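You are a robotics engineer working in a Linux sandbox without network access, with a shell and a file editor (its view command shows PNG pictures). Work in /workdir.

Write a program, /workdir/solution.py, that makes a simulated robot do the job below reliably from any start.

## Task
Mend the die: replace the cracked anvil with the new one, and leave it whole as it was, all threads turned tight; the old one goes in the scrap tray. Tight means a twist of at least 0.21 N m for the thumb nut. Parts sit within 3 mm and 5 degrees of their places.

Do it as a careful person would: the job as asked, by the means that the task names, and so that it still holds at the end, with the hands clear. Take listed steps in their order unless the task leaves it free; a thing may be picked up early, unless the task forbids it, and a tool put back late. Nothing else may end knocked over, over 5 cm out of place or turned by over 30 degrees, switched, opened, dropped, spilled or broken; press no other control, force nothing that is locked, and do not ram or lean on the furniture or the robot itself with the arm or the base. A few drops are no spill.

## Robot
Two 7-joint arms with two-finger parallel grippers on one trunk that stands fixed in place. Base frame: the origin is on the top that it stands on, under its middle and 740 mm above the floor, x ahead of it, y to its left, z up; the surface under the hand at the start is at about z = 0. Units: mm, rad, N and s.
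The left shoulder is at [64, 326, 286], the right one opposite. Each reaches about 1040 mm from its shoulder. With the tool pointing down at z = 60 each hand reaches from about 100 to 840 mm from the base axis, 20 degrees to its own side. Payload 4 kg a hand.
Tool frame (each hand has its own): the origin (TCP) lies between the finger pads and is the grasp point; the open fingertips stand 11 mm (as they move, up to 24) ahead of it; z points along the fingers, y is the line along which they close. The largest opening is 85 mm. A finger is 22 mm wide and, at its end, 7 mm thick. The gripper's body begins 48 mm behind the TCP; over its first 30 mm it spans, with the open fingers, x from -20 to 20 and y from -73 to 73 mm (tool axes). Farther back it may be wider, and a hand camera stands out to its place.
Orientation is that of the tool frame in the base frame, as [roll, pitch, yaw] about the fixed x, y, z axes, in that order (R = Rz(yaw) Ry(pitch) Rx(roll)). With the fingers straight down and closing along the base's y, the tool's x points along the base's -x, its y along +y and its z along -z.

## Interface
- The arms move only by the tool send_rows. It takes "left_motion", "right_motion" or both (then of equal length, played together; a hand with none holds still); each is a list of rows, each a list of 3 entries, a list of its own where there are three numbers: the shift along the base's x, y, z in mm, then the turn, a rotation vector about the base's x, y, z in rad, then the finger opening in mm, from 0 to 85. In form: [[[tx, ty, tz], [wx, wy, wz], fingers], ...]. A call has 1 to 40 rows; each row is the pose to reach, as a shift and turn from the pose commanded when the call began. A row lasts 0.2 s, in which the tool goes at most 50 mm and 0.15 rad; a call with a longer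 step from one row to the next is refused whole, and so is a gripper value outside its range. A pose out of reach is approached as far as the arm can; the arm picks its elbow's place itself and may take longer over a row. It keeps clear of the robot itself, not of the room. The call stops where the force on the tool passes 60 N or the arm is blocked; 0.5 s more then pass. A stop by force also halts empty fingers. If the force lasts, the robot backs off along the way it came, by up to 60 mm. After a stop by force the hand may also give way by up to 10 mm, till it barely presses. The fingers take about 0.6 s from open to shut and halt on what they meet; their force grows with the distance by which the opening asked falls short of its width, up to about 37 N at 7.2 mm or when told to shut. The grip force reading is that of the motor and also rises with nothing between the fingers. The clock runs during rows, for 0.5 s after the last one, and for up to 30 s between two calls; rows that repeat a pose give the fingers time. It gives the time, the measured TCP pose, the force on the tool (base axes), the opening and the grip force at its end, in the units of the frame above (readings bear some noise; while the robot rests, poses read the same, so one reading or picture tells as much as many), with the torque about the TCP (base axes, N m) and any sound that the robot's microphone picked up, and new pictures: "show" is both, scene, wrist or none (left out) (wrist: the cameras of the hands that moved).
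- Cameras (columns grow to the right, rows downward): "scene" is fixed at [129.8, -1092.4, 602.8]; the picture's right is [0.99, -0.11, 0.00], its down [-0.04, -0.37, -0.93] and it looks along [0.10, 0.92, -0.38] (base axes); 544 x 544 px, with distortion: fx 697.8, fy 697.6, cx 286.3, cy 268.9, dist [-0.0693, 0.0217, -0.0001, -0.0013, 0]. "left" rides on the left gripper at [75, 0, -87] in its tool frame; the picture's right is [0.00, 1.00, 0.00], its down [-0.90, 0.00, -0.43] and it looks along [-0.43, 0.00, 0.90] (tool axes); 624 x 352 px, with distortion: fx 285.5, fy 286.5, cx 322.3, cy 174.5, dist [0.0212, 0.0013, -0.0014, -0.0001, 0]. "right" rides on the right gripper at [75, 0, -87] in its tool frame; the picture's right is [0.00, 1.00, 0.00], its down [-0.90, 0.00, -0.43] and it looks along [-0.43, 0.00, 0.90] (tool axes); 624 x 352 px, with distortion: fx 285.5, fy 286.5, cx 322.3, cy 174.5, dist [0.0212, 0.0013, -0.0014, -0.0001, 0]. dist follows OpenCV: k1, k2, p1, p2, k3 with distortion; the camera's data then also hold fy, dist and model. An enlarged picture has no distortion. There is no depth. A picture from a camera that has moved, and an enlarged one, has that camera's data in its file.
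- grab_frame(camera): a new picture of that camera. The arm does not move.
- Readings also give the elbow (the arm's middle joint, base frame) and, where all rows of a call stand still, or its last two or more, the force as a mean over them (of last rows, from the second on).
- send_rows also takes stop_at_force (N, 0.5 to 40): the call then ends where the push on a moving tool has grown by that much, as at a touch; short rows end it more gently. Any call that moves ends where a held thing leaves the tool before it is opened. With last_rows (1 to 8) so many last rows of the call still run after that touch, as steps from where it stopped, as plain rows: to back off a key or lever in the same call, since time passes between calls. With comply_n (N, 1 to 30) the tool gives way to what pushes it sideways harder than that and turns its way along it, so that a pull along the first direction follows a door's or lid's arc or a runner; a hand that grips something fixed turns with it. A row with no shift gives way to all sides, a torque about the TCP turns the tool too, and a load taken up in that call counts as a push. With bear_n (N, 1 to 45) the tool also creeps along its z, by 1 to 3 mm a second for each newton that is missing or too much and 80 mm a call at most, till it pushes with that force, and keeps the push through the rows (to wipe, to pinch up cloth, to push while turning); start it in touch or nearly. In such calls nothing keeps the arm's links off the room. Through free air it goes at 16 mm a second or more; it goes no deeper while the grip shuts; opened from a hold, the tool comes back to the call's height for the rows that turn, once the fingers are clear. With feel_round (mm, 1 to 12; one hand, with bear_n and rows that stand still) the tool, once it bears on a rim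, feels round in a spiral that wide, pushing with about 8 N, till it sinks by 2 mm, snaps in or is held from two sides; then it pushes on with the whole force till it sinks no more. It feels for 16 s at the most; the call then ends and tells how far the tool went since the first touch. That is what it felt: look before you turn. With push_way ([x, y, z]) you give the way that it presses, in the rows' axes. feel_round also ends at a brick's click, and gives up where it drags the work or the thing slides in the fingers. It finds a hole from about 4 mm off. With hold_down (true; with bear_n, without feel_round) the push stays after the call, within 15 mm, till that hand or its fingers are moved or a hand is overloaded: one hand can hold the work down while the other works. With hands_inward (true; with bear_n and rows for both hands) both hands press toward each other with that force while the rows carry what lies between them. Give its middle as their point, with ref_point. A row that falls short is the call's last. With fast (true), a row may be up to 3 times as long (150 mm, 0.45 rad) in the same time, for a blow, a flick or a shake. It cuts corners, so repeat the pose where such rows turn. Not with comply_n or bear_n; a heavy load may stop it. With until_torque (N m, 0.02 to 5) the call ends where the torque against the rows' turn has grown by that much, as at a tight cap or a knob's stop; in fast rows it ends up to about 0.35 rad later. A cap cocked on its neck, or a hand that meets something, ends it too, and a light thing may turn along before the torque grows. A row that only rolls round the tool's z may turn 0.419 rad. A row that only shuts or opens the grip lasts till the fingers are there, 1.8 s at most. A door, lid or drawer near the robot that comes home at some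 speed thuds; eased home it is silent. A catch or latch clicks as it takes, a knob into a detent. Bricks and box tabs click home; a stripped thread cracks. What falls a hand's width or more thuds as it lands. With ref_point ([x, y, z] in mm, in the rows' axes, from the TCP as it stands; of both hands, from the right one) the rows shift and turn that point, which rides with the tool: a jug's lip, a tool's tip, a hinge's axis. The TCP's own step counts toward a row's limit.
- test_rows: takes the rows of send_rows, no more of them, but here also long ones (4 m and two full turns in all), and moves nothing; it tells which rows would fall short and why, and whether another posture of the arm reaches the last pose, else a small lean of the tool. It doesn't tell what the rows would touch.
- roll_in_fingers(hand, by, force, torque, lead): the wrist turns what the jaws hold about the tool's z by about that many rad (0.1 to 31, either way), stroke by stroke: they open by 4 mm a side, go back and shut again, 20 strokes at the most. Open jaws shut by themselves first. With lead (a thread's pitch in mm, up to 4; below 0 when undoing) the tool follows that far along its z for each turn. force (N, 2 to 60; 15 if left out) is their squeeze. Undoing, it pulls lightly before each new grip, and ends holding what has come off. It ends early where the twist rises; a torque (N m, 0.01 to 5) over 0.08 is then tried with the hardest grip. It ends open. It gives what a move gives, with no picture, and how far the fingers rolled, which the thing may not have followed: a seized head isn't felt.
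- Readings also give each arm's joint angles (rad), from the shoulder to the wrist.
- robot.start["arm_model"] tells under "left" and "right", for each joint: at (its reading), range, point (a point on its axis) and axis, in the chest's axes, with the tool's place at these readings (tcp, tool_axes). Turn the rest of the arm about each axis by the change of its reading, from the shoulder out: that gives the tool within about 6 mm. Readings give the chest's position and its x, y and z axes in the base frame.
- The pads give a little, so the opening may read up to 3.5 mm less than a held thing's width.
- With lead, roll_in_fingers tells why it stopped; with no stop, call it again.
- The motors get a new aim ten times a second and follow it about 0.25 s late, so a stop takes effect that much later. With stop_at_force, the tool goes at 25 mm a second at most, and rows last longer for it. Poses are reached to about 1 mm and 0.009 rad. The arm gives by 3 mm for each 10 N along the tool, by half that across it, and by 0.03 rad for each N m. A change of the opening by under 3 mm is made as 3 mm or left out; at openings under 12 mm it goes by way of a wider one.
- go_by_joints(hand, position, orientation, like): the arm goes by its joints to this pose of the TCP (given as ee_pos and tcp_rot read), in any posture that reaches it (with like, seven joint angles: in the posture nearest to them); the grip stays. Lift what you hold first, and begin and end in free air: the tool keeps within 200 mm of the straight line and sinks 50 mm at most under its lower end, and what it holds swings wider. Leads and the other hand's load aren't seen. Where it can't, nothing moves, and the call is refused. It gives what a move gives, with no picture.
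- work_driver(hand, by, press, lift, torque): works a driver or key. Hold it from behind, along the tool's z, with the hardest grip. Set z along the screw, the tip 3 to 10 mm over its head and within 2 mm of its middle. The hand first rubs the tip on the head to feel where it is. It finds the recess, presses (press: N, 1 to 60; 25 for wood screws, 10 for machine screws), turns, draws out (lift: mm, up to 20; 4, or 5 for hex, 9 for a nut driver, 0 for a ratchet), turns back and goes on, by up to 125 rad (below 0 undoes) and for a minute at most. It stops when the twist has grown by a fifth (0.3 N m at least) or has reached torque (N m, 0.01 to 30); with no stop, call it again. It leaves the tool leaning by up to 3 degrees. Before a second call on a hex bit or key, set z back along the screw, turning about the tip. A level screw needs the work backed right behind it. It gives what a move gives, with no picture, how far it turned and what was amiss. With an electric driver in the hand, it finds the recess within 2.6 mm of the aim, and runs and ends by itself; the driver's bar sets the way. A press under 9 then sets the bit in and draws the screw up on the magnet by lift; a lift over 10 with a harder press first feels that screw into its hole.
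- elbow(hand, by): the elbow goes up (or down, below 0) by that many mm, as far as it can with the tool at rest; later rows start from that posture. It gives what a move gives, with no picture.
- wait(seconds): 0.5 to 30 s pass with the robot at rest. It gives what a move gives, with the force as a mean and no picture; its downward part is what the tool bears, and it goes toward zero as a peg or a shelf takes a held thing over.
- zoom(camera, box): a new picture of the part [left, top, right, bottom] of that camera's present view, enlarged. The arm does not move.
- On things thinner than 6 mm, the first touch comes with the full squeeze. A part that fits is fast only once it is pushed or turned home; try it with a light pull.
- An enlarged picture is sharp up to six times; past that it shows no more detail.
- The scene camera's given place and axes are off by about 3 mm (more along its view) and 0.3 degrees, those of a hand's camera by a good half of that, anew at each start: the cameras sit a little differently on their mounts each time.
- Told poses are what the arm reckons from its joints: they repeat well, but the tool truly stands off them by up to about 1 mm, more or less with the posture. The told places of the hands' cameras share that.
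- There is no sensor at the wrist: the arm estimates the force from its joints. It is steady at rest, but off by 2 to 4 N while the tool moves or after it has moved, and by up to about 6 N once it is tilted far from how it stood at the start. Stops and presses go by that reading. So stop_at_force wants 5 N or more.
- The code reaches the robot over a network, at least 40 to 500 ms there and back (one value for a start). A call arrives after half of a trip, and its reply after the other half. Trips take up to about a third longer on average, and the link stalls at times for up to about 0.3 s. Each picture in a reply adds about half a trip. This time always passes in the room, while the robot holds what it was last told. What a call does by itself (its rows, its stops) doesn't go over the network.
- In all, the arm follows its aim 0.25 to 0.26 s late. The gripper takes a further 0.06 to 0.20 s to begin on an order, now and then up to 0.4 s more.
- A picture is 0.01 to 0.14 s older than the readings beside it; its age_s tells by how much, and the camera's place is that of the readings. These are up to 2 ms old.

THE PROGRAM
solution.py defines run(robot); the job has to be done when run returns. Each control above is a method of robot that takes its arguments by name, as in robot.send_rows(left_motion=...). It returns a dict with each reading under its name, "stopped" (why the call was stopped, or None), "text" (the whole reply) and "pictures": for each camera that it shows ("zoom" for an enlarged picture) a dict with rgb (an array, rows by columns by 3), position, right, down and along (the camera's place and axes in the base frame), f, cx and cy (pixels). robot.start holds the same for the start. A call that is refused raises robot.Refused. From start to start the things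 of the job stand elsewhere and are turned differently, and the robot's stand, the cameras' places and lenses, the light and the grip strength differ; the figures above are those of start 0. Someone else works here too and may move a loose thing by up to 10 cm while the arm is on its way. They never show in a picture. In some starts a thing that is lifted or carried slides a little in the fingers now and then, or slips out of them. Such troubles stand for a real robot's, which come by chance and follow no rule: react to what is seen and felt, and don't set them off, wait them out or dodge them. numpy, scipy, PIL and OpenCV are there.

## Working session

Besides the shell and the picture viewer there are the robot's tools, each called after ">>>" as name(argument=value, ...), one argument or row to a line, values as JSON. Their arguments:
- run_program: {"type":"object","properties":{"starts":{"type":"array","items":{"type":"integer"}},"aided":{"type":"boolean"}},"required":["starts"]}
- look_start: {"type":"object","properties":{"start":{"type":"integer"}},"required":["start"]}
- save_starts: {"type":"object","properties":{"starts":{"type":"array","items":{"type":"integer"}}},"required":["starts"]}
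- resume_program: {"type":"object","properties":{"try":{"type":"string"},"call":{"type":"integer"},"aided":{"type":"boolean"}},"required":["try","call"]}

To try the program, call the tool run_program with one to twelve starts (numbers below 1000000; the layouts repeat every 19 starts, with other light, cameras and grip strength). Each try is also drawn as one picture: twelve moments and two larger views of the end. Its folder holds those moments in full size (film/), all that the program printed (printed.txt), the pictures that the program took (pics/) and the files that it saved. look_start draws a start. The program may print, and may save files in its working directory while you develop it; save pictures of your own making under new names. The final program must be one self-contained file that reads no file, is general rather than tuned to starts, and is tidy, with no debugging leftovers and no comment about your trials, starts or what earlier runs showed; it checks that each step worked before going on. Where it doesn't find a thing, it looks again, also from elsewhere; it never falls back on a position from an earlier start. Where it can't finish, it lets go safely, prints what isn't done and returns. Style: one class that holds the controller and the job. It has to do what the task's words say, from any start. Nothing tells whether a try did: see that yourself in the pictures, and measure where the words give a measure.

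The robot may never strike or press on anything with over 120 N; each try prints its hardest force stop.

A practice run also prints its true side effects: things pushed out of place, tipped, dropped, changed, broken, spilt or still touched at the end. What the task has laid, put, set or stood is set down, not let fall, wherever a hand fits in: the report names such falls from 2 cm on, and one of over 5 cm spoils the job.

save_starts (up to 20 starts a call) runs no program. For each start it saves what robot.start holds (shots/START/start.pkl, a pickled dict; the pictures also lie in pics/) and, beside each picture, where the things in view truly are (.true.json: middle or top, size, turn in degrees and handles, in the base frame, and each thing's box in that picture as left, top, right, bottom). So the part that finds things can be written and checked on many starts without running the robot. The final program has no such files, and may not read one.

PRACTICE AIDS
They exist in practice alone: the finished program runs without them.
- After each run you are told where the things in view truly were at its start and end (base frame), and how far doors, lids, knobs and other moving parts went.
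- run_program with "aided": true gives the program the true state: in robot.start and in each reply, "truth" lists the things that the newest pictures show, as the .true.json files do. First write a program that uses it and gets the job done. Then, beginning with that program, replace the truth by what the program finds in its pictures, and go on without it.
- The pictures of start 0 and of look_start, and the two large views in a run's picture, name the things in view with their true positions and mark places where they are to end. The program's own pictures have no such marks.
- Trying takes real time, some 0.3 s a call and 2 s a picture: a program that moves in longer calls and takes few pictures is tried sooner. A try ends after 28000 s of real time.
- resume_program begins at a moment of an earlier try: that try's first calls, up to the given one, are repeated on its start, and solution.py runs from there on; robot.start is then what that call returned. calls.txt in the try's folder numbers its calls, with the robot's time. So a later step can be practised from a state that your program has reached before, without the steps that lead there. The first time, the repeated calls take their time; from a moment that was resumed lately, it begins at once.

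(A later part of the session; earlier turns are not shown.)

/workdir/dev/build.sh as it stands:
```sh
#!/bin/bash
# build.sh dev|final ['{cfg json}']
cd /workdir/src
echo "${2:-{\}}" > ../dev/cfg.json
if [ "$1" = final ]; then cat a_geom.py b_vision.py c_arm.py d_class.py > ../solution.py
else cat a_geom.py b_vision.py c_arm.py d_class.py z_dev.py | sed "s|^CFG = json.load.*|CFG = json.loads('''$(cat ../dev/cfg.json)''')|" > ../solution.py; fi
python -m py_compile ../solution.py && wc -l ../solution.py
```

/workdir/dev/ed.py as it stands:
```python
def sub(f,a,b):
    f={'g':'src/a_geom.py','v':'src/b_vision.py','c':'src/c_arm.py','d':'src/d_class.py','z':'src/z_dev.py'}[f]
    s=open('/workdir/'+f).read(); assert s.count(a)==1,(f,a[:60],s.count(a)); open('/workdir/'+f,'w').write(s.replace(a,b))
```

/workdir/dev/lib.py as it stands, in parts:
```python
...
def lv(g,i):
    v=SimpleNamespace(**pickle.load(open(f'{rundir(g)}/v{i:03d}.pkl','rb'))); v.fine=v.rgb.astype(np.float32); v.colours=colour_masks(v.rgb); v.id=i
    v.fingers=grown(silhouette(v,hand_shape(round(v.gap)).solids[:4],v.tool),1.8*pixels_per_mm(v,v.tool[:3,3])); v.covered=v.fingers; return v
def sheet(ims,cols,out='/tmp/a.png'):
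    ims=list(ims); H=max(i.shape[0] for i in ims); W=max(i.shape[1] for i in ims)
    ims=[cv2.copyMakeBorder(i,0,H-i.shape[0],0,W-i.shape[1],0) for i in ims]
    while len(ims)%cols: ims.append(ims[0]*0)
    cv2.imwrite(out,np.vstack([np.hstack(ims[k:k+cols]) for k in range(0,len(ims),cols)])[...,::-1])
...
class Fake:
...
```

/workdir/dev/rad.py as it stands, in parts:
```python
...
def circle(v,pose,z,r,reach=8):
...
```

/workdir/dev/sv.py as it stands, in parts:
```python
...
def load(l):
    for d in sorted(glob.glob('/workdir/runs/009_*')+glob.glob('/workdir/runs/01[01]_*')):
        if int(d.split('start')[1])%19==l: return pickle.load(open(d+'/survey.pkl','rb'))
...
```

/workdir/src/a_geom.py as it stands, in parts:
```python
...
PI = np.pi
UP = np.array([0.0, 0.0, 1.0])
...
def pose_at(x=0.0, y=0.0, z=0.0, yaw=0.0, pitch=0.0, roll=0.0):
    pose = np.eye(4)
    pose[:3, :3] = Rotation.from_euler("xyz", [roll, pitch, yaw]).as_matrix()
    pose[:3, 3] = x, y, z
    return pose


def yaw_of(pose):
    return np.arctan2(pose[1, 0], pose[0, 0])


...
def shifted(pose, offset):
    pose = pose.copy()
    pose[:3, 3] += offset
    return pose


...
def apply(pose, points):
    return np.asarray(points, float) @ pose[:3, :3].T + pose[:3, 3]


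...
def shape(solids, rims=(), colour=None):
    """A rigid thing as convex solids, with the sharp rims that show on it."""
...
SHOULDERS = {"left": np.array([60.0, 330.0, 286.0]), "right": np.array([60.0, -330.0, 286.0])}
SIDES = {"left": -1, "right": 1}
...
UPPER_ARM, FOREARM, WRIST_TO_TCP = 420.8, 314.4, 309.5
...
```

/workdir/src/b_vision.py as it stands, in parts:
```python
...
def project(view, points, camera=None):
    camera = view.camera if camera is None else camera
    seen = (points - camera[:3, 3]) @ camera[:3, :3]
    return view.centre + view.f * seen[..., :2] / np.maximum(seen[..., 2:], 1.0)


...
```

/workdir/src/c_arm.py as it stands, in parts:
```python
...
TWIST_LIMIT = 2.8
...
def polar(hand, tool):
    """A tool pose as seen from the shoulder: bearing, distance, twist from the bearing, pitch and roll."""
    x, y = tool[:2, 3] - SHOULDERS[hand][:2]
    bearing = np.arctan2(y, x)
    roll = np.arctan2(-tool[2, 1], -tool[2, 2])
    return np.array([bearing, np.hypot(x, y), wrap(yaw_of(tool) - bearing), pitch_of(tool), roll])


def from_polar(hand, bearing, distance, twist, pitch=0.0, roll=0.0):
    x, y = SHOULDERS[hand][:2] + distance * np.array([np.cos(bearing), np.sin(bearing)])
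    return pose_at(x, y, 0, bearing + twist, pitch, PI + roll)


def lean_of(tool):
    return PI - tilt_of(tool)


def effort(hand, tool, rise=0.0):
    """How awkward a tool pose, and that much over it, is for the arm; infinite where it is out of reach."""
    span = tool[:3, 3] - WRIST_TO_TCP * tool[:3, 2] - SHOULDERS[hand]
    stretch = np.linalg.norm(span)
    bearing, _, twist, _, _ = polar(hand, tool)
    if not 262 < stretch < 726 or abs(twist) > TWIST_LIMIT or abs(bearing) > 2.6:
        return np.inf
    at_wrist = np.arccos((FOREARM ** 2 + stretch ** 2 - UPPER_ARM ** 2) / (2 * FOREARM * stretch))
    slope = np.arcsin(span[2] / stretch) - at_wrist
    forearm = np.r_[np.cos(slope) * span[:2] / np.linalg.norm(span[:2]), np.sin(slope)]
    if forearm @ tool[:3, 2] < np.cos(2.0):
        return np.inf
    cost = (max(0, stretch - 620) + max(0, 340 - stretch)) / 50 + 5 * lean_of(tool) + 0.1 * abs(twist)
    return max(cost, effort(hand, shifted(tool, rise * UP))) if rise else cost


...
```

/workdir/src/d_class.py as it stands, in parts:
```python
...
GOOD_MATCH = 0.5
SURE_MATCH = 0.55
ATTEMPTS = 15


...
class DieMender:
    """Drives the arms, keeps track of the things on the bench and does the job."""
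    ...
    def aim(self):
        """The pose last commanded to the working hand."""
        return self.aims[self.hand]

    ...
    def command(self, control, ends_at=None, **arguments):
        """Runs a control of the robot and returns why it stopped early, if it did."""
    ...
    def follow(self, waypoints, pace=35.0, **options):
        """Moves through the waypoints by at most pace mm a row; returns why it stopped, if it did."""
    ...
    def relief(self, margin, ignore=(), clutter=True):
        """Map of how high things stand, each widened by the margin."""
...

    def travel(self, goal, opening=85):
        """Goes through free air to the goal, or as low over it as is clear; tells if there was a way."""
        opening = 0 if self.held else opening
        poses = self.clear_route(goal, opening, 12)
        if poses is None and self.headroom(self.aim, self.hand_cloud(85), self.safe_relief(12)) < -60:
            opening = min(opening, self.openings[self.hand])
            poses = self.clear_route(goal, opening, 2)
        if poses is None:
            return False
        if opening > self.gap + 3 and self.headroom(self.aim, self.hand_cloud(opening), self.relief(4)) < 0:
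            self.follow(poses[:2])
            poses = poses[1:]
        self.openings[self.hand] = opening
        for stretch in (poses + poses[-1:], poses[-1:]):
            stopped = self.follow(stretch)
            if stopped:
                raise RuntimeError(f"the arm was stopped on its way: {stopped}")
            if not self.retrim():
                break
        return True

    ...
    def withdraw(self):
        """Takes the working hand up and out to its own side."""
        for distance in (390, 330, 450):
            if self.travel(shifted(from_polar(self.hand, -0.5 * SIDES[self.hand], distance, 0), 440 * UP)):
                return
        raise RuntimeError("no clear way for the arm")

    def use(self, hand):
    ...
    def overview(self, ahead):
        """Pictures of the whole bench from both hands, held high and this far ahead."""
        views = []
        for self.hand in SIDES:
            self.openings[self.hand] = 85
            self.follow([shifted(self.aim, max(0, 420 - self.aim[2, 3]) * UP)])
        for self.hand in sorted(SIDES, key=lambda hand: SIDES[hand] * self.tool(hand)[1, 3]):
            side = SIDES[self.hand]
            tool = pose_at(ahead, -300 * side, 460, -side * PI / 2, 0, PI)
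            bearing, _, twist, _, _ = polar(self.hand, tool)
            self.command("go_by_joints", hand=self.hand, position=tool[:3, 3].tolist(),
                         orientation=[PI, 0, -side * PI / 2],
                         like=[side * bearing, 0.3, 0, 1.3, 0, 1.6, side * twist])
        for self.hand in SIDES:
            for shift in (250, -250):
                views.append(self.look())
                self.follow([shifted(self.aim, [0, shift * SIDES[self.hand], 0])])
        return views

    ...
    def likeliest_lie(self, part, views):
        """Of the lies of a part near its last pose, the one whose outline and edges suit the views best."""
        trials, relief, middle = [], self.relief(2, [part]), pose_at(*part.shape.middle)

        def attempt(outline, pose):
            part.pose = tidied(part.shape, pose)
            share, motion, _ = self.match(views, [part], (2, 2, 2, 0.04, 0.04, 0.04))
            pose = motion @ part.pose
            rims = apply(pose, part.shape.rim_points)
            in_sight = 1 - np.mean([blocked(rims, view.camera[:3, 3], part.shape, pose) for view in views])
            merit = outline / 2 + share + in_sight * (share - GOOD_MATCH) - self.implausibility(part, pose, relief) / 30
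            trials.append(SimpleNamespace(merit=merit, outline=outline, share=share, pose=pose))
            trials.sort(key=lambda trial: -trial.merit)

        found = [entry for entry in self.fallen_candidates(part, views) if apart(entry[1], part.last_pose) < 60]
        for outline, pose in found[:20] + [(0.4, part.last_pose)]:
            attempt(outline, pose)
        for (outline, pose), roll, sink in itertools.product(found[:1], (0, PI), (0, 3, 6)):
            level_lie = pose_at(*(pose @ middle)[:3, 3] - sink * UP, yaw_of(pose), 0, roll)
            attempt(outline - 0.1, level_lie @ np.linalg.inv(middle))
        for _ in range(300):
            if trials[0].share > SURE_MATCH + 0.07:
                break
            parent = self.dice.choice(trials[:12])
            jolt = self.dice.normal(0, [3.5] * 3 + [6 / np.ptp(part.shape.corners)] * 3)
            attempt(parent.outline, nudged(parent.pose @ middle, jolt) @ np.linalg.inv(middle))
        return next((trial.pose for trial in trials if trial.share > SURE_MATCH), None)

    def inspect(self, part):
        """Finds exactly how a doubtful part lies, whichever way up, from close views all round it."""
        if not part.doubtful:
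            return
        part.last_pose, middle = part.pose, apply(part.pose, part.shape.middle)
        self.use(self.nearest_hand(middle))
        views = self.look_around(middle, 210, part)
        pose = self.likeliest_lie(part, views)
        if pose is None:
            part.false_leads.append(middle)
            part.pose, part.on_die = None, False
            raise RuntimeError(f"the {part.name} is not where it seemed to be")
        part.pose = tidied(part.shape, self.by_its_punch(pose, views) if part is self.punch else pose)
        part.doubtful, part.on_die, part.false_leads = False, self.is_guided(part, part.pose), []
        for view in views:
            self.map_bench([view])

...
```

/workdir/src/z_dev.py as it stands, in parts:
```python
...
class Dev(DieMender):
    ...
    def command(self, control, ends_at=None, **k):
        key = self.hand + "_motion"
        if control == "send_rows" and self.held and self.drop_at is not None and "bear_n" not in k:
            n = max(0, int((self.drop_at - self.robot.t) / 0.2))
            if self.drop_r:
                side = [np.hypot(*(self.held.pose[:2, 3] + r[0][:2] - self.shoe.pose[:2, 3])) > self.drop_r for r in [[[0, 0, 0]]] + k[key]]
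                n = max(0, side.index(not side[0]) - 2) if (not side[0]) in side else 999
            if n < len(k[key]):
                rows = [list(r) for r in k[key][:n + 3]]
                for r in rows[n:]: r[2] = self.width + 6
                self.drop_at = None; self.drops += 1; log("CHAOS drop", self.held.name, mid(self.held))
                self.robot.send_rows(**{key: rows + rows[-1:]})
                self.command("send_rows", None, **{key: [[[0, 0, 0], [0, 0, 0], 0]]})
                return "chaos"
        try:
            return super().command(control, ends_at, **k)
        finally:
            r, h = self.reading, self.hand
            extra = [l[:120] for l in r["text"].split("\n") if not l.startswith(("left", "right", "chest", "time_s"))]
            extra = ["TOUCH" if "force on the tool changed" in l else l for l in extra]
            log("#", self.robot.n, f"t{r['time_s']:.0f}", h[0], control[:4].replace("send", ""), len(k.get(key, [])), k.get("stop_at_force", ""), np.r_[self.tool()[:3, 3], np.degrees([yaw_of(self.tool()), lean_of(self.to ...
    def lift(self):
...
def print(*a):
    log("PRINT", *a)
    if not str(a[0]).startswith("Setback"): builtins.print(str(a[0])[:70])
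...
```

```bash
cd /workdir && cp -r src dev/src_026 && cat > /tmp/e.py <<'E'
exec(open('/workdir/dev/ed.py').read())
sub('c','''def effort(hand, tool, rise=0.0):
    """How awkward a tool pose, and that much over it, is for the arm; infinite where it is out of reach."""
    span = tool[:3, 3] - WRIST_TO_TCP * tool[:3, 2] - SHOULDERS[hand]
    stretch = np.linalg.norm(span)
    bearing, _, twist, _, _ = polar(hand, tool)
    if not 262 < stretch < 726 or abs(twist) > TWIST_LIMIT or abs(bearing) > 2.6:
        return np.inf
    at_wrist = np.arccos((FOREARM ** 2 + stretch ** 2 - UPPER_ARM ** 2) / (2 * FOREARM * stretch))
    slope = np.arcsin(span[2] / stretch) - at_wrist
    forearm = np.r_[np.cos(slope) * span[:2] / np.linalg.norm(span[:2]), np.sin(slope)]
    if forearm @ tool[:3, 2] < np.cos(2.0):
        return np.inf
''','''def plain_posture(hand, tool):
    """The arm for a tool pose, with its elbow as high as it goes.

    Gives the distance from shoulder to wrist, the elbow's height, and how far the tool points
    along the forearm and down from it.
    """
    wrist = tool[:3, 3] - WRIST_TO_TCP * tool[:3, 2]
    span = wrist - SHOULDERS[hand]
    stretch = np.linalg.norm(span)
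    at_wrist = np.arccos(np.clip((FOREARM ** 2 + stretch ** 2 - UPPER_ARM ** 2) / (2 * FOREARM * stretch), -1, 1))
    slope = np.arcsin(span[2] / stretch) - at_wrist
    outward, upward = tool[:2, 2] @ span[:2] / np.linalg.norm(span[:2]), tool[2, 2]
    cos, sin = np.cos(slope), np.sin(slope)
    return stretch, wrist[2] - FOREARM * sin, cos * outward + sin * upward, sin * outward - cos * upward


def effort(hand, tool, rise=0.0):
    """How awkward a tool pose, and that much over it, is for the arm; infinite where it is out of reach.

    A wrist that is stretched straight counts as out of reach, since it may flip over.
    """
    stretch, _, along, down = plain_posture(hand, tool)
    bearing, _, twist, _, _ = polar(hand, tool)
    if not 262 < stretch < 726 or abs(twist) > TWIST_LIMIT or abs(bearing) > 2.6 or along < -0.41 or down < 0.1:
        return np.inf
''')
sub('d','''    def travel(self, goal, opening=85):
        """Goes through free air to the goal, or as low over it as is clear; tells if there was a way."""
        opening = 0 if self.held else opening
''','''    def rise(self):
        """Takes the hand straight up, well over all that stands on the bench."""
        self.follow([shifted(self.aim, max(0, 420 - self.aim[2, 3]) * UP)])

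    def go_by_joints(self, tool):
        """Takes the raised hand to an upright pose, with the arm in its plain posture."""
        side = SIDES[self.hand]
        bearing, _, twist, _, _ = polar(self.hand, tool)
        self.command("go_by_joints", hand=self.hand, position=tool[:3, 3].tolist(), orientation=[PI, 0, yaw_of(tool)],
                     like=[side * bearing, 0.3, 0, 1.3, 0, 1.6, side * twist])

    def mind_posture(self):
        """Rights a flipped wrist and raises a sagging elbow, which might touch what stands on the bench."""
        if self.reading[f"{self.hand}_joint angles"][5] < 0 and not self.held:
            self.rise()
            self.go_by_joints(out_of_the_way(self.hand))
        sag = plain_posture(self.hand, self.aim)[1] - self.reading[f"{self.hand}_elbow"][2]
        if sag > 60:
            self.command("elbow", hand=self.hand, by=float(sag))

    def travel(self, goal, opening=85):
        """Goes through free air to the goal, or as low over it as is clear; tells if there was a way."""
        self.mind_posture()
        opening = 0 if self.held else opening
''')
sub('d','''        for distance in (390, 330, 450):
            if self.travel(shifted(from_polar(self.hand, -0.5 * SIDES[self.hand], distance, 0), 440 * UP)):
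                return
        raise RuntimeError("no clear way for the arm")
''','''        if not any(self.travel(out_of_the_way(self.hand, distance)) for distance in (390, 330, 450)):
            raise RuntimeError("no clear way for the arm")
''')
sub('c','''def lean_of(tool):''','''def out_of_the_way(hand, distance=390):
    """A tool pose high up on the hand's own side."""
    return shifted(from_polar(hand, -0.5 * SIDES[hand], distance, 0), 440 * UP)


def lean_of(tool):''')
sub('d','''            self.follow([shifted(self.aim, max(0, 420 - self.aim[2, 3]) * UP)])
        for self.hand in sorted(SIDES, key=lambda hand: SIDES[hand] * self.tool(hand)[1, 3]):
            side = SIDES[self.hand]
            tool = pose_at(ahead, -300 * side, 460, -side * PI / 2, 0, PI)
            bearing, _, twist, _, _ = polar(self.hand, tool)
            self.command("go_by_joints", hand=self.hand, position=tool[:3, 3].tolist(),
                         orientation=[PI, 0, -side * PI / 2],
                         like=[side * bearing, 0.3, 0, 1.3, 0, 1.6, side * twist])
''','''            self.rise()
        for self.hand in sorted(SIDES, key=lambda hand: SIDES[hand] * self.tool(hand)[1, 3]):
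            side = SIDES[self.hand]
            self.go_by_joints(pose_at(ahead, -300 * side, 460, -side * PI / 2, 0, PI))
''')
# acceptance of a lie
sub('d','''        trials, relief, middle = [], self.relief(2, [part]), pose_at(*part.shape.middle)
''','''        trials, relief, middle = [], self.relief(2, [part]), pose_at(*part.shape.middle)
        needed = SHINY_MATCH if part is self.new_anvil else SURE_MATCH
''')
sub('d','trials[0].share > SURE_MATCH + 0.07','trials[0].share > needed + 0.07')
sub('d','if trial.share > SURE_MATCH), None)','if trial.share > needed), None)')
sub('c','SURE_MATCH = 0.55\n','SURE_MATCH = 0.55\nSHINY_MATCH = 0.42\n') if 'SURE_MATCH = 0.55' in open('/workdir/src/c_arm.py').read() else sub('d','SURE_MATCH = 0.55\n','SURE_MATCH = 0.55\nSHINY_MATCH = 0.42\n')
sub('d','part.false_leads.append(middle)','part.false_leads = [*part.false_leads[-2:], middle]')
sub('z','''"g", round(self.gap, 1), *(''','''"g", round(self.gap, 1), f"sag{plain_posture(h, self.tool())[1] - r[h + '_elbow'][2]:.0f}", "q", np.array(r[h + "_joint angles"])[[2, 4, 5, 6]], *(''')
E
python /tmp/e.py && sed -n 1,60p dev/cov.py && (OMP_NUM_THREADS=1 timeout 550 python dev/insp.py 'new anvil' '02[3-6]*')
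```

```text
from drop import *
from collections import Counter
from multiprocessing import Pool
def setup(e):
    r,k,n,p0,p=e; d=state(r,k); part=named(d,n); part.undisturbed=False
    for t in d.things: vars(t).setdefault('fell',False)
    part.pose=tidied(part.shape,p); d.clutter[d.relief(4,clutter=False)>0]=0
    o=np.linalg.inv(d.shoe.pose@part.seat)@part.pose
    part.on_die=bool(apart(o,np.eye(4))<2.5 and tilt_of(o)<0.08 and (part.shape.round or abs(np.sin(yaw_of(o)))<0.06) and -2.5<o[2,3]<d.guided_length(part)-2)
    return d,part,(None if k<8 else d.at_tray if k==8 else d.at_seat)
FING='<body name="f"><freejoint/><geom type="box" size=".011 .007 .02" pos="0 0 %f" mass="1" friction="0.8 0.002 0.0001"/><geom type="box" size=".018 .025 .02" pos="0 0 %f" mass="1"/></body>'%((fingertips(0)-20)/1e3,(fingertips(0)-70)/1e3)
def push(d,part,o):
    m=model(d,part,extra=FING); x=mujoco.MjData(m); x.qpos[:7]=pq(shifted(part.pose,.2*UP))
    path=[o.start@pose_at(z=-30+k*.05) for k in range(0,600,10)]; path=[p for p in path for _ in range(10)]
    def go(a,step):
        n=int(np.linalg.norm(step)/0.05); q=pq(a); fb=m.body('f').id; c=np.zeros(6); F=0
        for k in range(n):
            x.qpos[7:]=q; x.qpos[7:10]+=step*k/n/1e3; x.qvel[6:]=0; x.qvel[6:9]=step/n; mujoco.mj_step(m,x)
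            F=0.97*F+0.03*np.linalg.norm(x.qfrc_constraint[6:9])
            if F>7: break
        return shifted(a,step*k/n)
    a=o.start@pose_at(z=-30); a=go(a,o.start[:3,3]-a[:3,3]); b=go(a,o.step); go(b,-45*b[:3,2])
    for _ in range(30):
        x.qpos[7:10]=0,0,2; x.qvel[6:]=0; mujoco.mj_step(m,x,100)
        if np.abs(x.qvel[:6]).max()<0.01: break
    part.pose=tidied(part.shape,pose_of(x)); part.on_die=d.is_guided(part,part.pose); return np.linalg.norm(b[:3,3]-a[:3,3])
def chain(e):
    d,part,onward=setup(e); tr=[]
    if np.linalg.norm(part.pose[:2,3]-e[3][:2,3])>350: return 'far',tr
    for it in range(9):
        low=apply(part.pose,part.shape.corners)[:,2].min(); tr.append(f"{np.degrees(tilt_of(part.pose)):.0f}@{low:.0f}")
        if onward is None and not part.on_die and d.stands(part): return 'ok',tr
        g=d.grasps(part,onward,SIDES)
        if not g:
            o=d.shoves(part)
            if not o: return 'noshove',tr
            tr[-1]+=f"s{push(d,part,o[0]):.0f}"; continue
        c=g[0]
        if c.direct: return 'ok',tr
        d.hand=c.hand; d.held=part; d.grip=np.linalg.inv(c.hold.tool); d.width=c.hold.width; d.aims[c.hand]=part.pose@c.hold.tool; part.on_die=False
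        att=resting(part.shape,d.grip,round(d.width))
        if att is None: att=standing(part.shape,pose_at(roll=PI)@d.grip); tr[-1]+='n'
        s=d.free_spots(att,d.shoe.pose[:3,3]); s=list(itertools.islice((p for p in s[:40] if d.leads_on(p,onward)),1)) or s; d.held=None
        if not s: return 'nospot',tr
        part.pose=tidied(part.shape,s[0])
        if tr[-1][-1]=='n' or part is d.stripper or part is d.punch:
            m=model(d,part); x=mujoco.MjData(m); x.qpos[:]=pq(shifted(part.pose,.2*UP)); mujoco.mj_step(m,x,1500); part.pose=tidied(part.shape,pose_of(x))
    return 'loop',tr
if __name__=='__main__':
    D=pickle.load(open('drops.pkl','rb'))
    idx=[i for i,e in enumerate(D) if len(sys.argv)<3 or any(a in e[2] for a in sys.argv[2:])]
    if sys.argv[1]!='all': old=pickle.load(open(sys.argv[1],'rb')); idx=[i for i in idx if i in old and old[i][0]!='ok']
    with Pool(2) as P: R=P.map(chain,[D[i] for i in idx],1)
    pickle.dump(dict(zip(idx,R)),open('cov.pkl','wb'))
    for n in sorted({D[i][2].rstrip(' 12') for i in idx}):
        S=[(i,r) for i,r in zip(idx,R) if D[i][2].startswith(n)]
        print(n,len(S),dict(Counter(r[0] for _,r in S)),'steps',dict(Counter(len(r[1]) for _,r in S if r[0]=='ok')))
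        print('   ',' '.join(f"{i}:{r[0][:3]}:{'>'.join(r[1][:4])}" for i,r in S if r[0] not in('ok','far'))[:600])
024_start46 86 new anvil [603, 109, 35, 100, 13] true[603,109,34,-80,13]   share 0.78
024_start47 158 new anvil [311, 91, 30, -69, 0] true[311,91,30,-69,0]   share 0.86
024_start50 89 new anvil [650, -35, 14, 13, 0] true[651,-35,14,13,0]   share 0.79
025_start40 103 new anvil [279, -63, 38, 56, 0] true[279,-64,38,57,0]   share 0.80
025_start42 132 new anvil [193, 146, 33, -81, 75] true[193,146,32,100,75]   share 0.70
025_start42 137 new anvil [356, 86, 14, 9, 0] true[356,86,14,-171,0]   share 0.73
025_start55 115 new anvil [680, -102, 14, -6, 0] true[680,-101,14,174,0]   share 0.73
025_start73 128 new anvil [662, -151, 14, -74, 0] true[662,-151,14,-74,0]   share 0.71
026_start44 44 new anvil [499, 20, 14, 130, 179] true[438,-55,29,63,0]  BAD share 0.57
026_start44 49 new anvil [427, -30, 23, 36, 90] true[428,-29,23,-95,90]   share 0.59
026_start44 61 new anvil [563, 63, 38, -8, 0] true[563,64,38,-8,0]   share 0.80
026_start45 48 new anvil [465, -31, 38, -99, 0] true[465,-31,38,81,0]   share 0.79
026_start45 57 new anvil [463, -30, 38, -94, 0] true[463,-30,38,86,0]   share 0.85
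026_start45 66 new anvil [479, -34, 38, -96, 0] true[479,-34,38,84,0]   share 0.75
026_start52 44 new anvil [406, -72, 14, -76, 180] true[407,-72,14,104,180]   share 0.60
026_start52 49 new anvil [415, 7, 23, -105, 89] true[415,8,23,-121,90]   share 0.56
026_start52 61 new anvil [397, 16, 14, 112, 180] true[512,284,28,59,0]  BAD share 0.58
026_start52 74 new anvil [523, -88, 23, -79, 89] true[524,-87,23,-68,90]   share 0.52
026_start52 83 new anvil LOST old None true[524,-87,23,-68,90]
026_start52 92 new anvil LOST old None true[524,-87,23,-68,90]
026_start52 113 new anvil [524, -89, 23, 120, 89] true[524,-87,23,-68,90]   share 0.43
026_start52 122 new anvil LOST old None true[524,-87,23,-68,90]
026_start52 131 new anvil LOST old None true[524,-87,23,-68,90]
026_start52 146 new anvil LOST old None true[524,-87,23,-68,90]
026_start52 155 new anvil LOST old None true[524,-87,23,-68,90]
026_start52 180 new anvil LOST old None true[524,-87,23,-68,90]
026_start52 189 new anvil LOST old None true[524,-87,23,-68,90]multiprocessing.pool.RemoteTraceback: 
"""
Traceback (most recent call last):
  File "/workdir/dev/insp.py", line 26, in one
    try: d.inspect(part)
         ~~~~~~~~~^^^^^^
  File "<string>", line 1270, in inspect
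  File "<string>", line 62, in apply
TypeError: 'NoneType' object is not subscriptable
"""

The above exception was the direct cause of the following exception:

Traceback (most recent call last):
  File "/workdir/dev/insp.py", line 39, in <module>
    for r in P.imap(one,cases): print(r,flush=True)
             ~~~~~~^^^^^^^^^^^
TypeError: 'NoneType' object is not subscriptable
```

```bash
cd /workdir && cat dev/ms.py | head -20; python dev/ms.py 026_start52 3 49 50 51 74 75 76 113 114 115
```

```text
# ms.py RUNGLOB cols ids... -> /tmp/a.png (overlay jpg if there, else raw view)
import sys,glob,pickle,os,cv2,numpy as np
run=sorted(glob.glob(f'/workdir/runs/{sys.argv[1]}'))[-1]; cols=int(sys.argv[2]); ids=[]
for a in sys.argv[3:]:
    ids+=range(int(a.split('-')[0]),int(a.split('-')[-1])+1)
ims=[]
for i in ids:
    if os.path.exists(f'{run}/m{i:03d}.jpg'): im=cv2.imread(f'{run}/m{i:03d}.jpg')
    elif os.path.exists(f'{run}/v{i:03d}.pkl'): im=pickle.load(open(f'{run}/v{i:03d}.pkl','rb'))['rgb'][...,::-1].copy(); cv2.putText(im,str(i),(4,14),0,.5,(255,255,255))
    else: continue
    im=cv2.copyMakeBorder(im[:352,:624],0,max(0,352-im.shape[0]),0,max(0,624-im.shape[1]),0)
    ims.append(im if cols<=3 else cv2.resize(im,None,fx=3/cols,fy=3/cols,interpolation=cv2.INTER_AREA))
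while len(ims)%cols: ims.append(ims[0]*0)
cv2.imwrite('/tmp/a.png',np.vstack([np.hstack(ims[k:k+cols]) for k in range(0,len(ims),cols)]))
```

View /tmp/a.png

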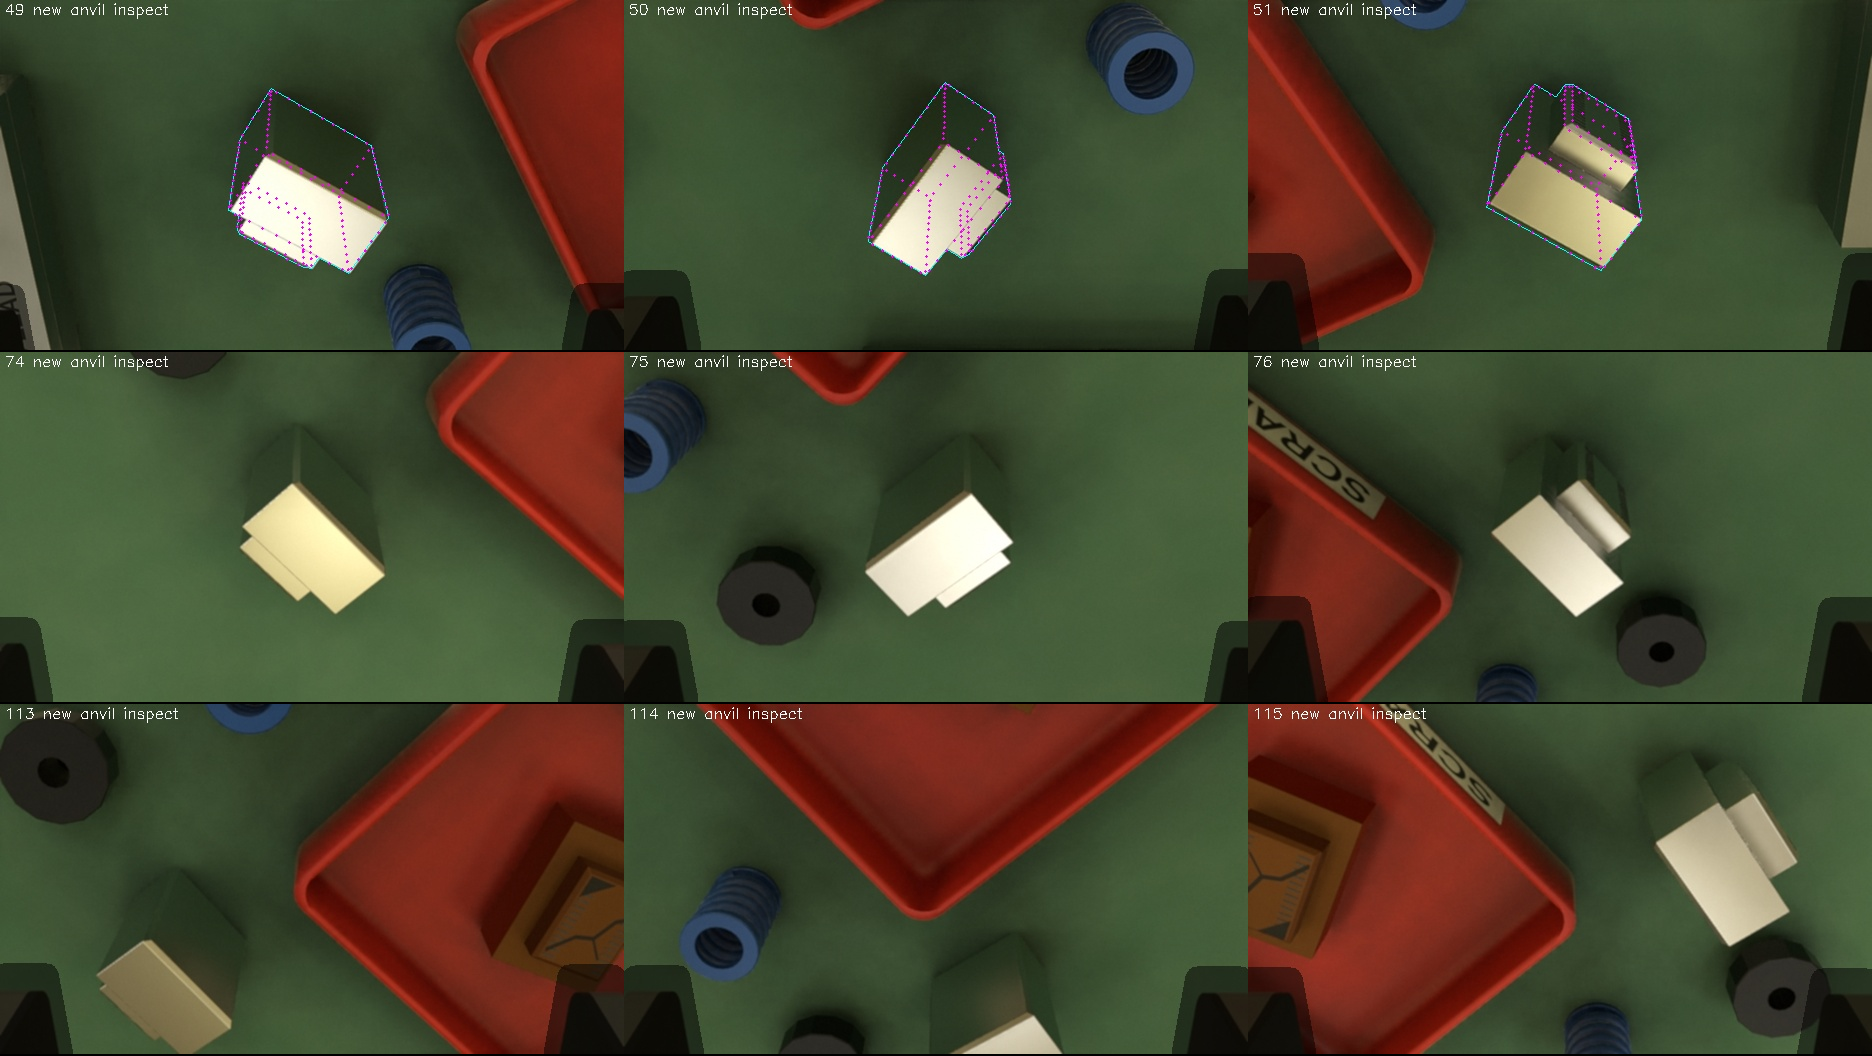

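```bash
cd /workdir && cat > dev/insp1.py <<'E'
# insp1.py run name id-id id-id ... : replay inspections and draw them
exec(open('/workdir/dev/lib.py').read())
run,name=sys.argv[1:3]; ims=[]
for rg in sys.argv[3:]:
    a,b=map(int,rg.split('-')); vs=[lv(run,i) for i in range(a,b+1)]; d=DieMender(Fake())
    for v in vs: v.colours['floor'][:]=False
    for t in d.things:
        t.pose=vs[0].poses[t.name]; t.on_die=t.name in getattr(vs[0],'on_die',[]); t.undisturbed=False
    part=next(t for t in d.things if t.name==name); part.doubtful=True
    d.use=lambda h:None; d.look_around=lambda *a:vs; d.map_bench=lambda v:None
    try: d.inspect(part)
    except RuntimeError as e: print(rg,e); continue
    print(rg,part.pose.round(2)[:3].tolist())
    for v in vs[:3]:
        im=v.rgb.copy()
        for u,w in project(v,apply(part.pose,part.shape.rim_points)): cv2.circle(im,(int(u*8),int(w*8)),8,(255,0,255),-1,shift=3)
        ims.append(im)
sheet(ims,3)
E
OMP_NUM_THREADS=1 python dev/insp1.py 026_start52 'new anvil' 74-77 113-116; OMP_NUM_THREADS=1 python dev/insp1.py 026_start44 'new anvil' 49-51 >/dev/null; OMP_NUM_THREADS=1 python dev/insp1.py 026_start52 'new anvil' 74-77 113-116 >/dev/null
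```

```text
74-77 [[0.0, 0.93, 0.36, 518.54], [-0.01, 0.36, -0.93, -75.53], [-1.0, -0.0, 0.01, 23.03]]
113-116 [[-0.01, -0.92, 0.38, 518.48], [0.02, -0.38, -0.92, -76.08], [1.0, -0.0, 0.02, 23.05]]
```

View /tmp/a.png

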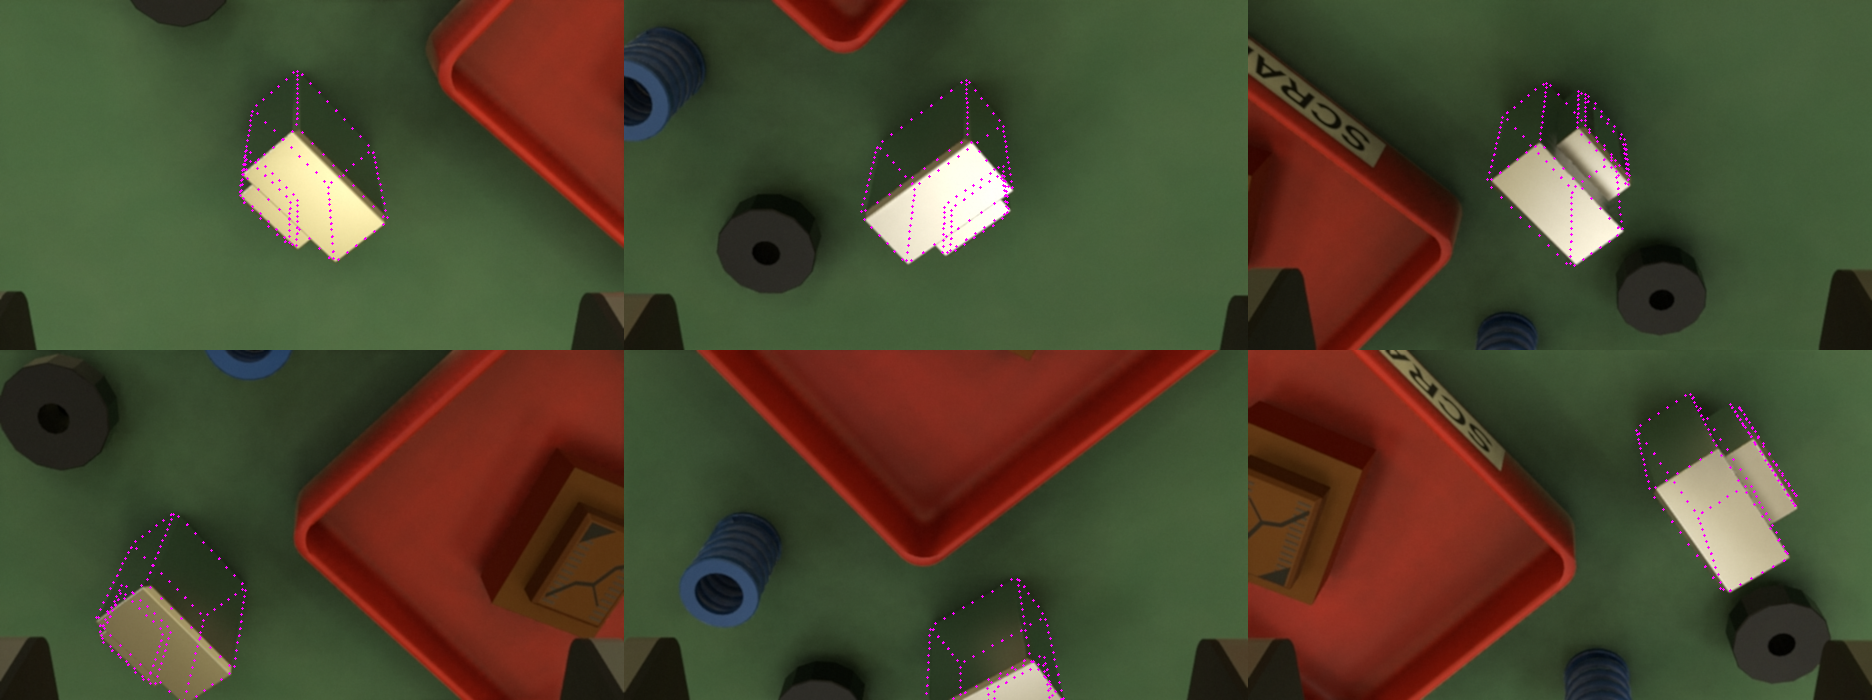

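```bash
cd /workdir/dev && ls *.pkl && cp cov.pkl cov_pre27.pkl && python - <<'E'
import pickle
from collections import Counter
r=pickle.load(open('cov.pkl','rb')); print(len(r),Counter(v[0] for v in r.values()))
print(len(pickle.load(open('drops.pkl','rb'))))
E
time OMP_NUM_THREADS=1 python cov.py all
```

```text
cov.pkl
cov0.pkl
cov1.pkl
drops.pkl
plans.pkl
90 Counter({'ok': 90})
630
cracked anvil 45 {'ok': 44, 'noshove': 1} steps {1: 26, 2: 5, 3: 12, 4: 1}
    608:nos:0@4
new anvil 45 {'ok': 45} steps {2: 16, 1: 26, 3: 3}
    
punch plate 90 {'ok': 90} steps {2: 16, 4: 5, 1: 51, 3: 16, 5: 2}
    
spring 180 {'ok': 179, 'noshove': 1} steps {1: 83, 2: 61, 3: 34, 5: 1}
    199:nos:90@0s13>90@0s12>90@0s14>90@0
stripper plate 90 {'ok': 88, 'loop': 2} steps {1: 53, 2: 27, 3: 4, 5: 2, 4: 2}
    276:loo:41@0s40>40@0s40>36@0s8>35@0s8 436:loo:31@0s18>29@0s10>29@0s9>28@0s8
thumb nut 180 {'ok': 179, 'noshove': 1} steps {1: 141, 3: 18, 2: 15, 4: 5}
    540:nos:90@0
real	7m0.345s
user	13m45.355s
sys	0m0.744s
```

```bash
cd /workdir && cat dev/cfg.json && dev/build.sh dev "$(cat dev/cfg.json)"
```

```text
{"chaos":1,"near":1,"radius":[15,75],"only":["new anvil"],"repeat":4,"last":9,"seed":4}
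1959 ../solution.py
```

>>> run_program(
  starts=[52,44,51,54],
  aided=true,
)

```text
start 52: the program ran to its end; ended at 846 s after 401 calls; force stops 0; side effects: none; picture: runs/028_start52/film.png
truly, at the start (base frame, mm): die shoe middle [295.0, -59.0, 50.0], turned 93.0 degrees; anvil middle [463.0, -196.0, 14.0], turned 131.0 degrees; stripper plate middle [295.0, -59.0, 37.0], turned 93.0 degrees; die spring middle [298.0, -121.0, 56.0], turned 93.0 degrees; die spring middle [292.0, 3.0, 56.0], turned 93.0 degrees; punch plate middle [295.0, -59.0, 71.0], turned 93.0 degrees; thumb nut middle [298.0, -121.0, 94.0], turned 93.0 degrees; thumb nut middle [292.0, 3.0, 94.0], turned 93.0 degrees; cracked anvil middle [295.0, -59.0, 29.0], turned 93.0 degrees; scrap tray inside top [538.0, 31.0, 4.0], turned 29.0 degrees; scrap tray middle [538.0, 31.0, 14.0], turned 29.0 degrees; die leaflet middle [223.0, 183.0, 133.0], turned 46.0 degrees; stripper rest middle [166.0, -265.0, 6.0], turned 45.0 degrees
truly, at the end (base frame, mm): die shoe middle [295.0, -59.0, 50.0], turned 92.0 degrees; anvil middle [294.0, -59.0, 30.0], turned -88.0 degrees; stripper plate middle [536.0, 176.0, 3.0], turned -177.0 degrees; die spring middle [272.0, -244.0, 16.0], turned 92.0 degrees; die spring middle [453.0, -40.0, 16.0], turned 92.0 degrees; punch plate middle [152.0, -136.0, 15.0], turned 137.0 degrees; thumb nut middle [468.0, -99.0, 8.0], turned -129.0 degrees; thumb nut middle [416.0, 129.0, 8.0], turned -64.0 degrees; cracked anvil middle [539.0, 31.0, 18.0], turned 141.0 degrees; scrap tray inside top [538.0, 31.0, 4.0], turned 29.0 degrees
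Not done: put on the stripper plate, put on the spring 1, put on the s

start 44: the program ran to its end; ended at 873 s after 432 calls; force stops 0; side effects: none; picture: runs/028_start44/film.png
truly, at the start (base frame, mm): die shoe middle [583.0, 89.0, 50.0], turned 139.0 degrees; anvil middle [439.0, -55.0, 14.0], turned 63.0 degrees; stripper plate middle [583.0, 89.0, 37.0], turned 139.0 degrees; die spring middle [630.0, 48.0, 56.0], turned 139.0 degrees; die spring middle [537.0, 130.0, 56.0], turned 139.0 degrees; punch plate middle [583.0, 89.0, 71.0], turned 139.0 degrees; thumb nut middle [630.0, 48.0, 94.0], turned 139.0 degrees; thumb nut middle [537.0, 130.0, 94.0], turned 139.0 degrees; cracked anvil middle [583.0, 89.0, 29.0], turned 139.0 degrees; scrap tray inside top [263.0, 153.0, 4.0], turned -148.0 degrees; die leaflet middle [550.0, -286.0, 133.0], turned -169.0 degrees; scrap tray middle [263.0, 153.0, 14.0], turned -148.0 degrees
truly, at the end (base frame, mm): die shoe middle [583.0, 89.0, 50.0], turned 139.0 degrees; anvil middle [584.0, 89.0, 30.0], turned 139.0 degrees; stripper plate middle [464.0, 273.0, 3.0], turned 139.0 degrees; die spring middle [657.0, 225.0, 16.0], turned 139.0 degrees; die spring middle [380.0, 152.0, 16.0], turned 138.0 degrees; punch plate middle [380.0, 44.0, 15.0], turned -176.0 degrees; thumb nut middle [512.0, -75.0, 8.0], turned -90.0 degrees; thumb nut middle [404.0, 212.0, 8.0], turned -42.0 degrees; cracked anvil middle [263.0, 153.0, 18.0], turned 145.0 degrees; scrap tray inside top [263.0, 153.0, 4.0], turned -148.0 degrees
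Not done: put on the stripper plate, put on the spring 1, put on the s

start 51: the program ran to its end; ended at 778 s after 434 calls; force stops 0; side effects: none; picture: runs/028_start51/film.png
truly, at the start (base frame, mm): die shoe middle [608.0, -235.0, 50.0], turned 76.0 degrees; anvil middle [789.0, -113.0, 14.0], turned 178.0 degrees; stripper plate middle [608.0, -235.0, 37.0], turned 76.0 degrees; die spring middle [593.0, -295.0, 56.0], turned 76.0 degrees; die spring middle [623.0, -174.0, 56.0], turned 76.0 degrees; punch plate middle [608.0, -235.0, 71.0], turned 76.0 degrees; thumb nut middle [593.0, -295.0, 94.0], turned 76.0 degrees; thumb nut middle [623.0, -174.0, 94.0], turned 76.0 degrees; cracked anvil middle [608.0, -235.0, 29.0], turned 76.0 degrees; scrap tray inside top [946.0, -59.0, 4.0], turned 34.0 degrees; stripper rest middle [430.0, -105.0, 6.0], turned 0.0 degrees; die leaflet middle [650.0, 235.0, 133.0], turned -11.0 degrees; card block middle [250.0, 70.0, 7.0], turned -88.0 degrees
truly, at the end (base frame, mm): die shoe middle [608.0, -235.0, 50.0], turned 76.0 degrees; anvil middle [608.0, -235.0, 30.0], turned -104.0 degrees; stripper plate middle [428.0, 45.0, 3.0], turned 76.0 degrees; die spring middle [441.0, -244.0, 16.0], turned 76.0 degrees; die spring middle [500.0, -40.0, 16.0], turned 77.0 degrees; punch plate middle [572.0, -3.0, 15.0], turned 121.0 degrees; thumb nut middle [379.0, -219.0, 8.0], turned -66.0 degrees; thumb nut middle [440.0, -183.0, 8.0], turned -167.0 degrees; cracked anvil middle [951.0, -58.0, 18.0], turned 13.0 degrees; scrap tray inside top [946.0, -59.0, 4.0], turned 34.0 degrees
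Not done: put on the stripper plate, put on the spring 1, put on the s

start 54: the program ran to its end; ended at 719 s after 398 calls; force stops 0; side effects: none; picture: runs/028_start54/film.png
truly, at the start (base frame, mm): die shoe middle [572.0, -116.0, 50.0], turned -71.0 degrees; anvil middle [728.0, -190.0, 14.0], turned -66.0 degrees; stripper plate middle [572.0, -116.0, 37.0], turned -71.0 degrees; die spring middle [551.0, -58.0, 56.0], turned -71.0 degrees; die spring middle [592.0, -175.0, 56.0], turned -71.0 degrees; punch plate middle [572.0, -116.0, 71.0], turned -71.0 degrees; thumb nut middle [551.0, -58.0, 94.0], turned -71.0 degrees; thumb nut middle [592.0, -175.0, 94.0], turned -71.0 degrees; cracked anvil middle [572.0, -116.0, 29.0], turned -71.0 degrees; scrap tray inside top [912.0, -155.0, 4.0], turned 93.0 degrees; die leaflet middle [603.0, 225.0, 133.0], turned -19.0 degrees; stripper rest middle [430.0, -105.0, 6.0], turned 0.0 degrees; card block middle [250.0, 70.0, 7.0], turned -88.0 degrees
truly, at the end (base frame, mm): die shoe middle [572.0, -117.0, 50.0], turned -71.0 degrees; anvil middle [572.0, -116.0, 30.0], turned -71.0 degrees; stripper plate middle [464.0, -256.0, 3.0], turned -116.0 degrees; die spring middle [321.0, -76.0, 16.0], turned -71.0 degrees; die spring middle [345.0, -148.0, 16.0], turned -71.0 degrees; punch plate middle [392.0, 32.0, 15.0], turned -71.0 degrees; thumb nut middle [486.0, 79.0, 8.0], turned 144.0 degrees; thumb nut middle [416.0, -195.0, 8.0], turned 105.0 degrees; cracked anvil middle [905.0, -156.0, 18.0], turned 4.0 degrees
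Not done: put on the stripper plate, put on the spring 1, put on the s
```

```bash
cd /workdir; dev/sm.sh 028; for d in runs/028*; do echo $d $(grep -c "at its end" $d/log.txt) leant:$(grep -c leant $d/log.txt) elbow:$(grep -c " elbo " $d/log.txt) joints:$(grep -c " go_b " $d/log.txt); grep -o "sag-\?[0-9]*" $d/log.txt | tr -d 'sag' | python -c "
import sys,numpy as np
a=np.array([int(x) for x in sys.stdin]); print(np.percentile(a,[0,10,50,75,90,97,100]))"; done; grep -B1 " elbo " runs/028_start52/log.txt | cut -c1-190 | head -30
```

```text
== start44 END 872.50 432 cpu 74 |9: d (0@14) d (0@14) d (179@14 !26mm,true0@29) (90@17)|10: Not done: put on the stripper plat
== start51 END 777.60 434 cpu 77 |9: d (180@14) d (90@41) d (90@41) (90@17)|10: Not done: put on the stripper plat
== start52 END 846.20 401 cpu 64 |9: d (125@17) (89@17) d (0@14)|10: Not done: put on the stripper plat
== start54 END 719.10 398 cpu 64 |9: <is not where it was> (0@14) d (0@14) d (0@38)|10: Not done: put on the stripper plat
runs/028_start44 0 leant:0 elbow:3 joints:2
[ -1.     1.     8.    47.    81.8  116.41 163.  ]
runs/028_start51 0 leant:0 elbow:4 joints:2
[ -1.   0.   6.  68. 100. 119. 199.]
runs/028_start52 0 leant:0 elbow:5 joints:2
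[ -1.     1.     8.    96.   122.   134.62 156.  ]
runs/028_start54 0 leant:0 elbow:3 joints:2
[ -1.     0.    16.    64.    84.    97.96 114.  ]
GRASP thumb nut 2 66 left 0.13 29.50  lean 0 swing 0 0s
# 27 t80 l elbo 0  [275.3,-55.8,166.6,169.2,0.2] F [-0.2,0.6,-0.1] g 85.10 sag8 q [-0.4,0.3,1,2]
--
# 71 t216 l  4 30 [297.4,-121.5,140.6,86.8,0.1] F [-1.1,0.7,0.5] g 28.90 sag91 q [1.2,-0.9,1.3,-1.9]
# 72 t219 l elbo 0  [297.7,-121.5,140.5,86.8,0.2] F [-0.9,1.5,-1.7] g 28.90 sag5 q [0.4,-0.3,1,-2.4]
--
# 121 t348 l  4 30 [291.7,3.1,139.9,94.4,0.1] F [0,2.1,0.3] g 30.00 sag118 q [1.5,-0.9,1.3,-1.7]
# 122 t351 l elbo 0  [292.1,2.7,139.5,94.4,0] F [-1.7,2.1,-0.3] g 30.00 sag5 q [0.5,-0.3,0.8,-2.3]
--
# 303 t672 l  3 30 [421.5,-151.8,40.5,-121.4,39.1] F [-1.5,-0.4,-2] g 45.90 sag151 q [-1.2,0.7,0.8,1]
# 304 t677 l elbo 0  [421.5,-151.6,40.5,-121.4,39.1] F [-0.8,2.2,-2.5] g 45.90 sag8 q [-0.3,-0.6,0.8,2]
--
# 346 t749 l  6  [379.2,-78.3,118.8,78.5,0.1] F [-0.8,0.8,0.8] g 85.10 sag61 q [1,-0.8,1.2,-1.7]
# 348 t752 l elbo 0  [379.1,-78.4,119.2,78.4,0.1] F [0,0.8,0] g 85.10 sag5 q [0.3,-0.3,1,-2.1]
```

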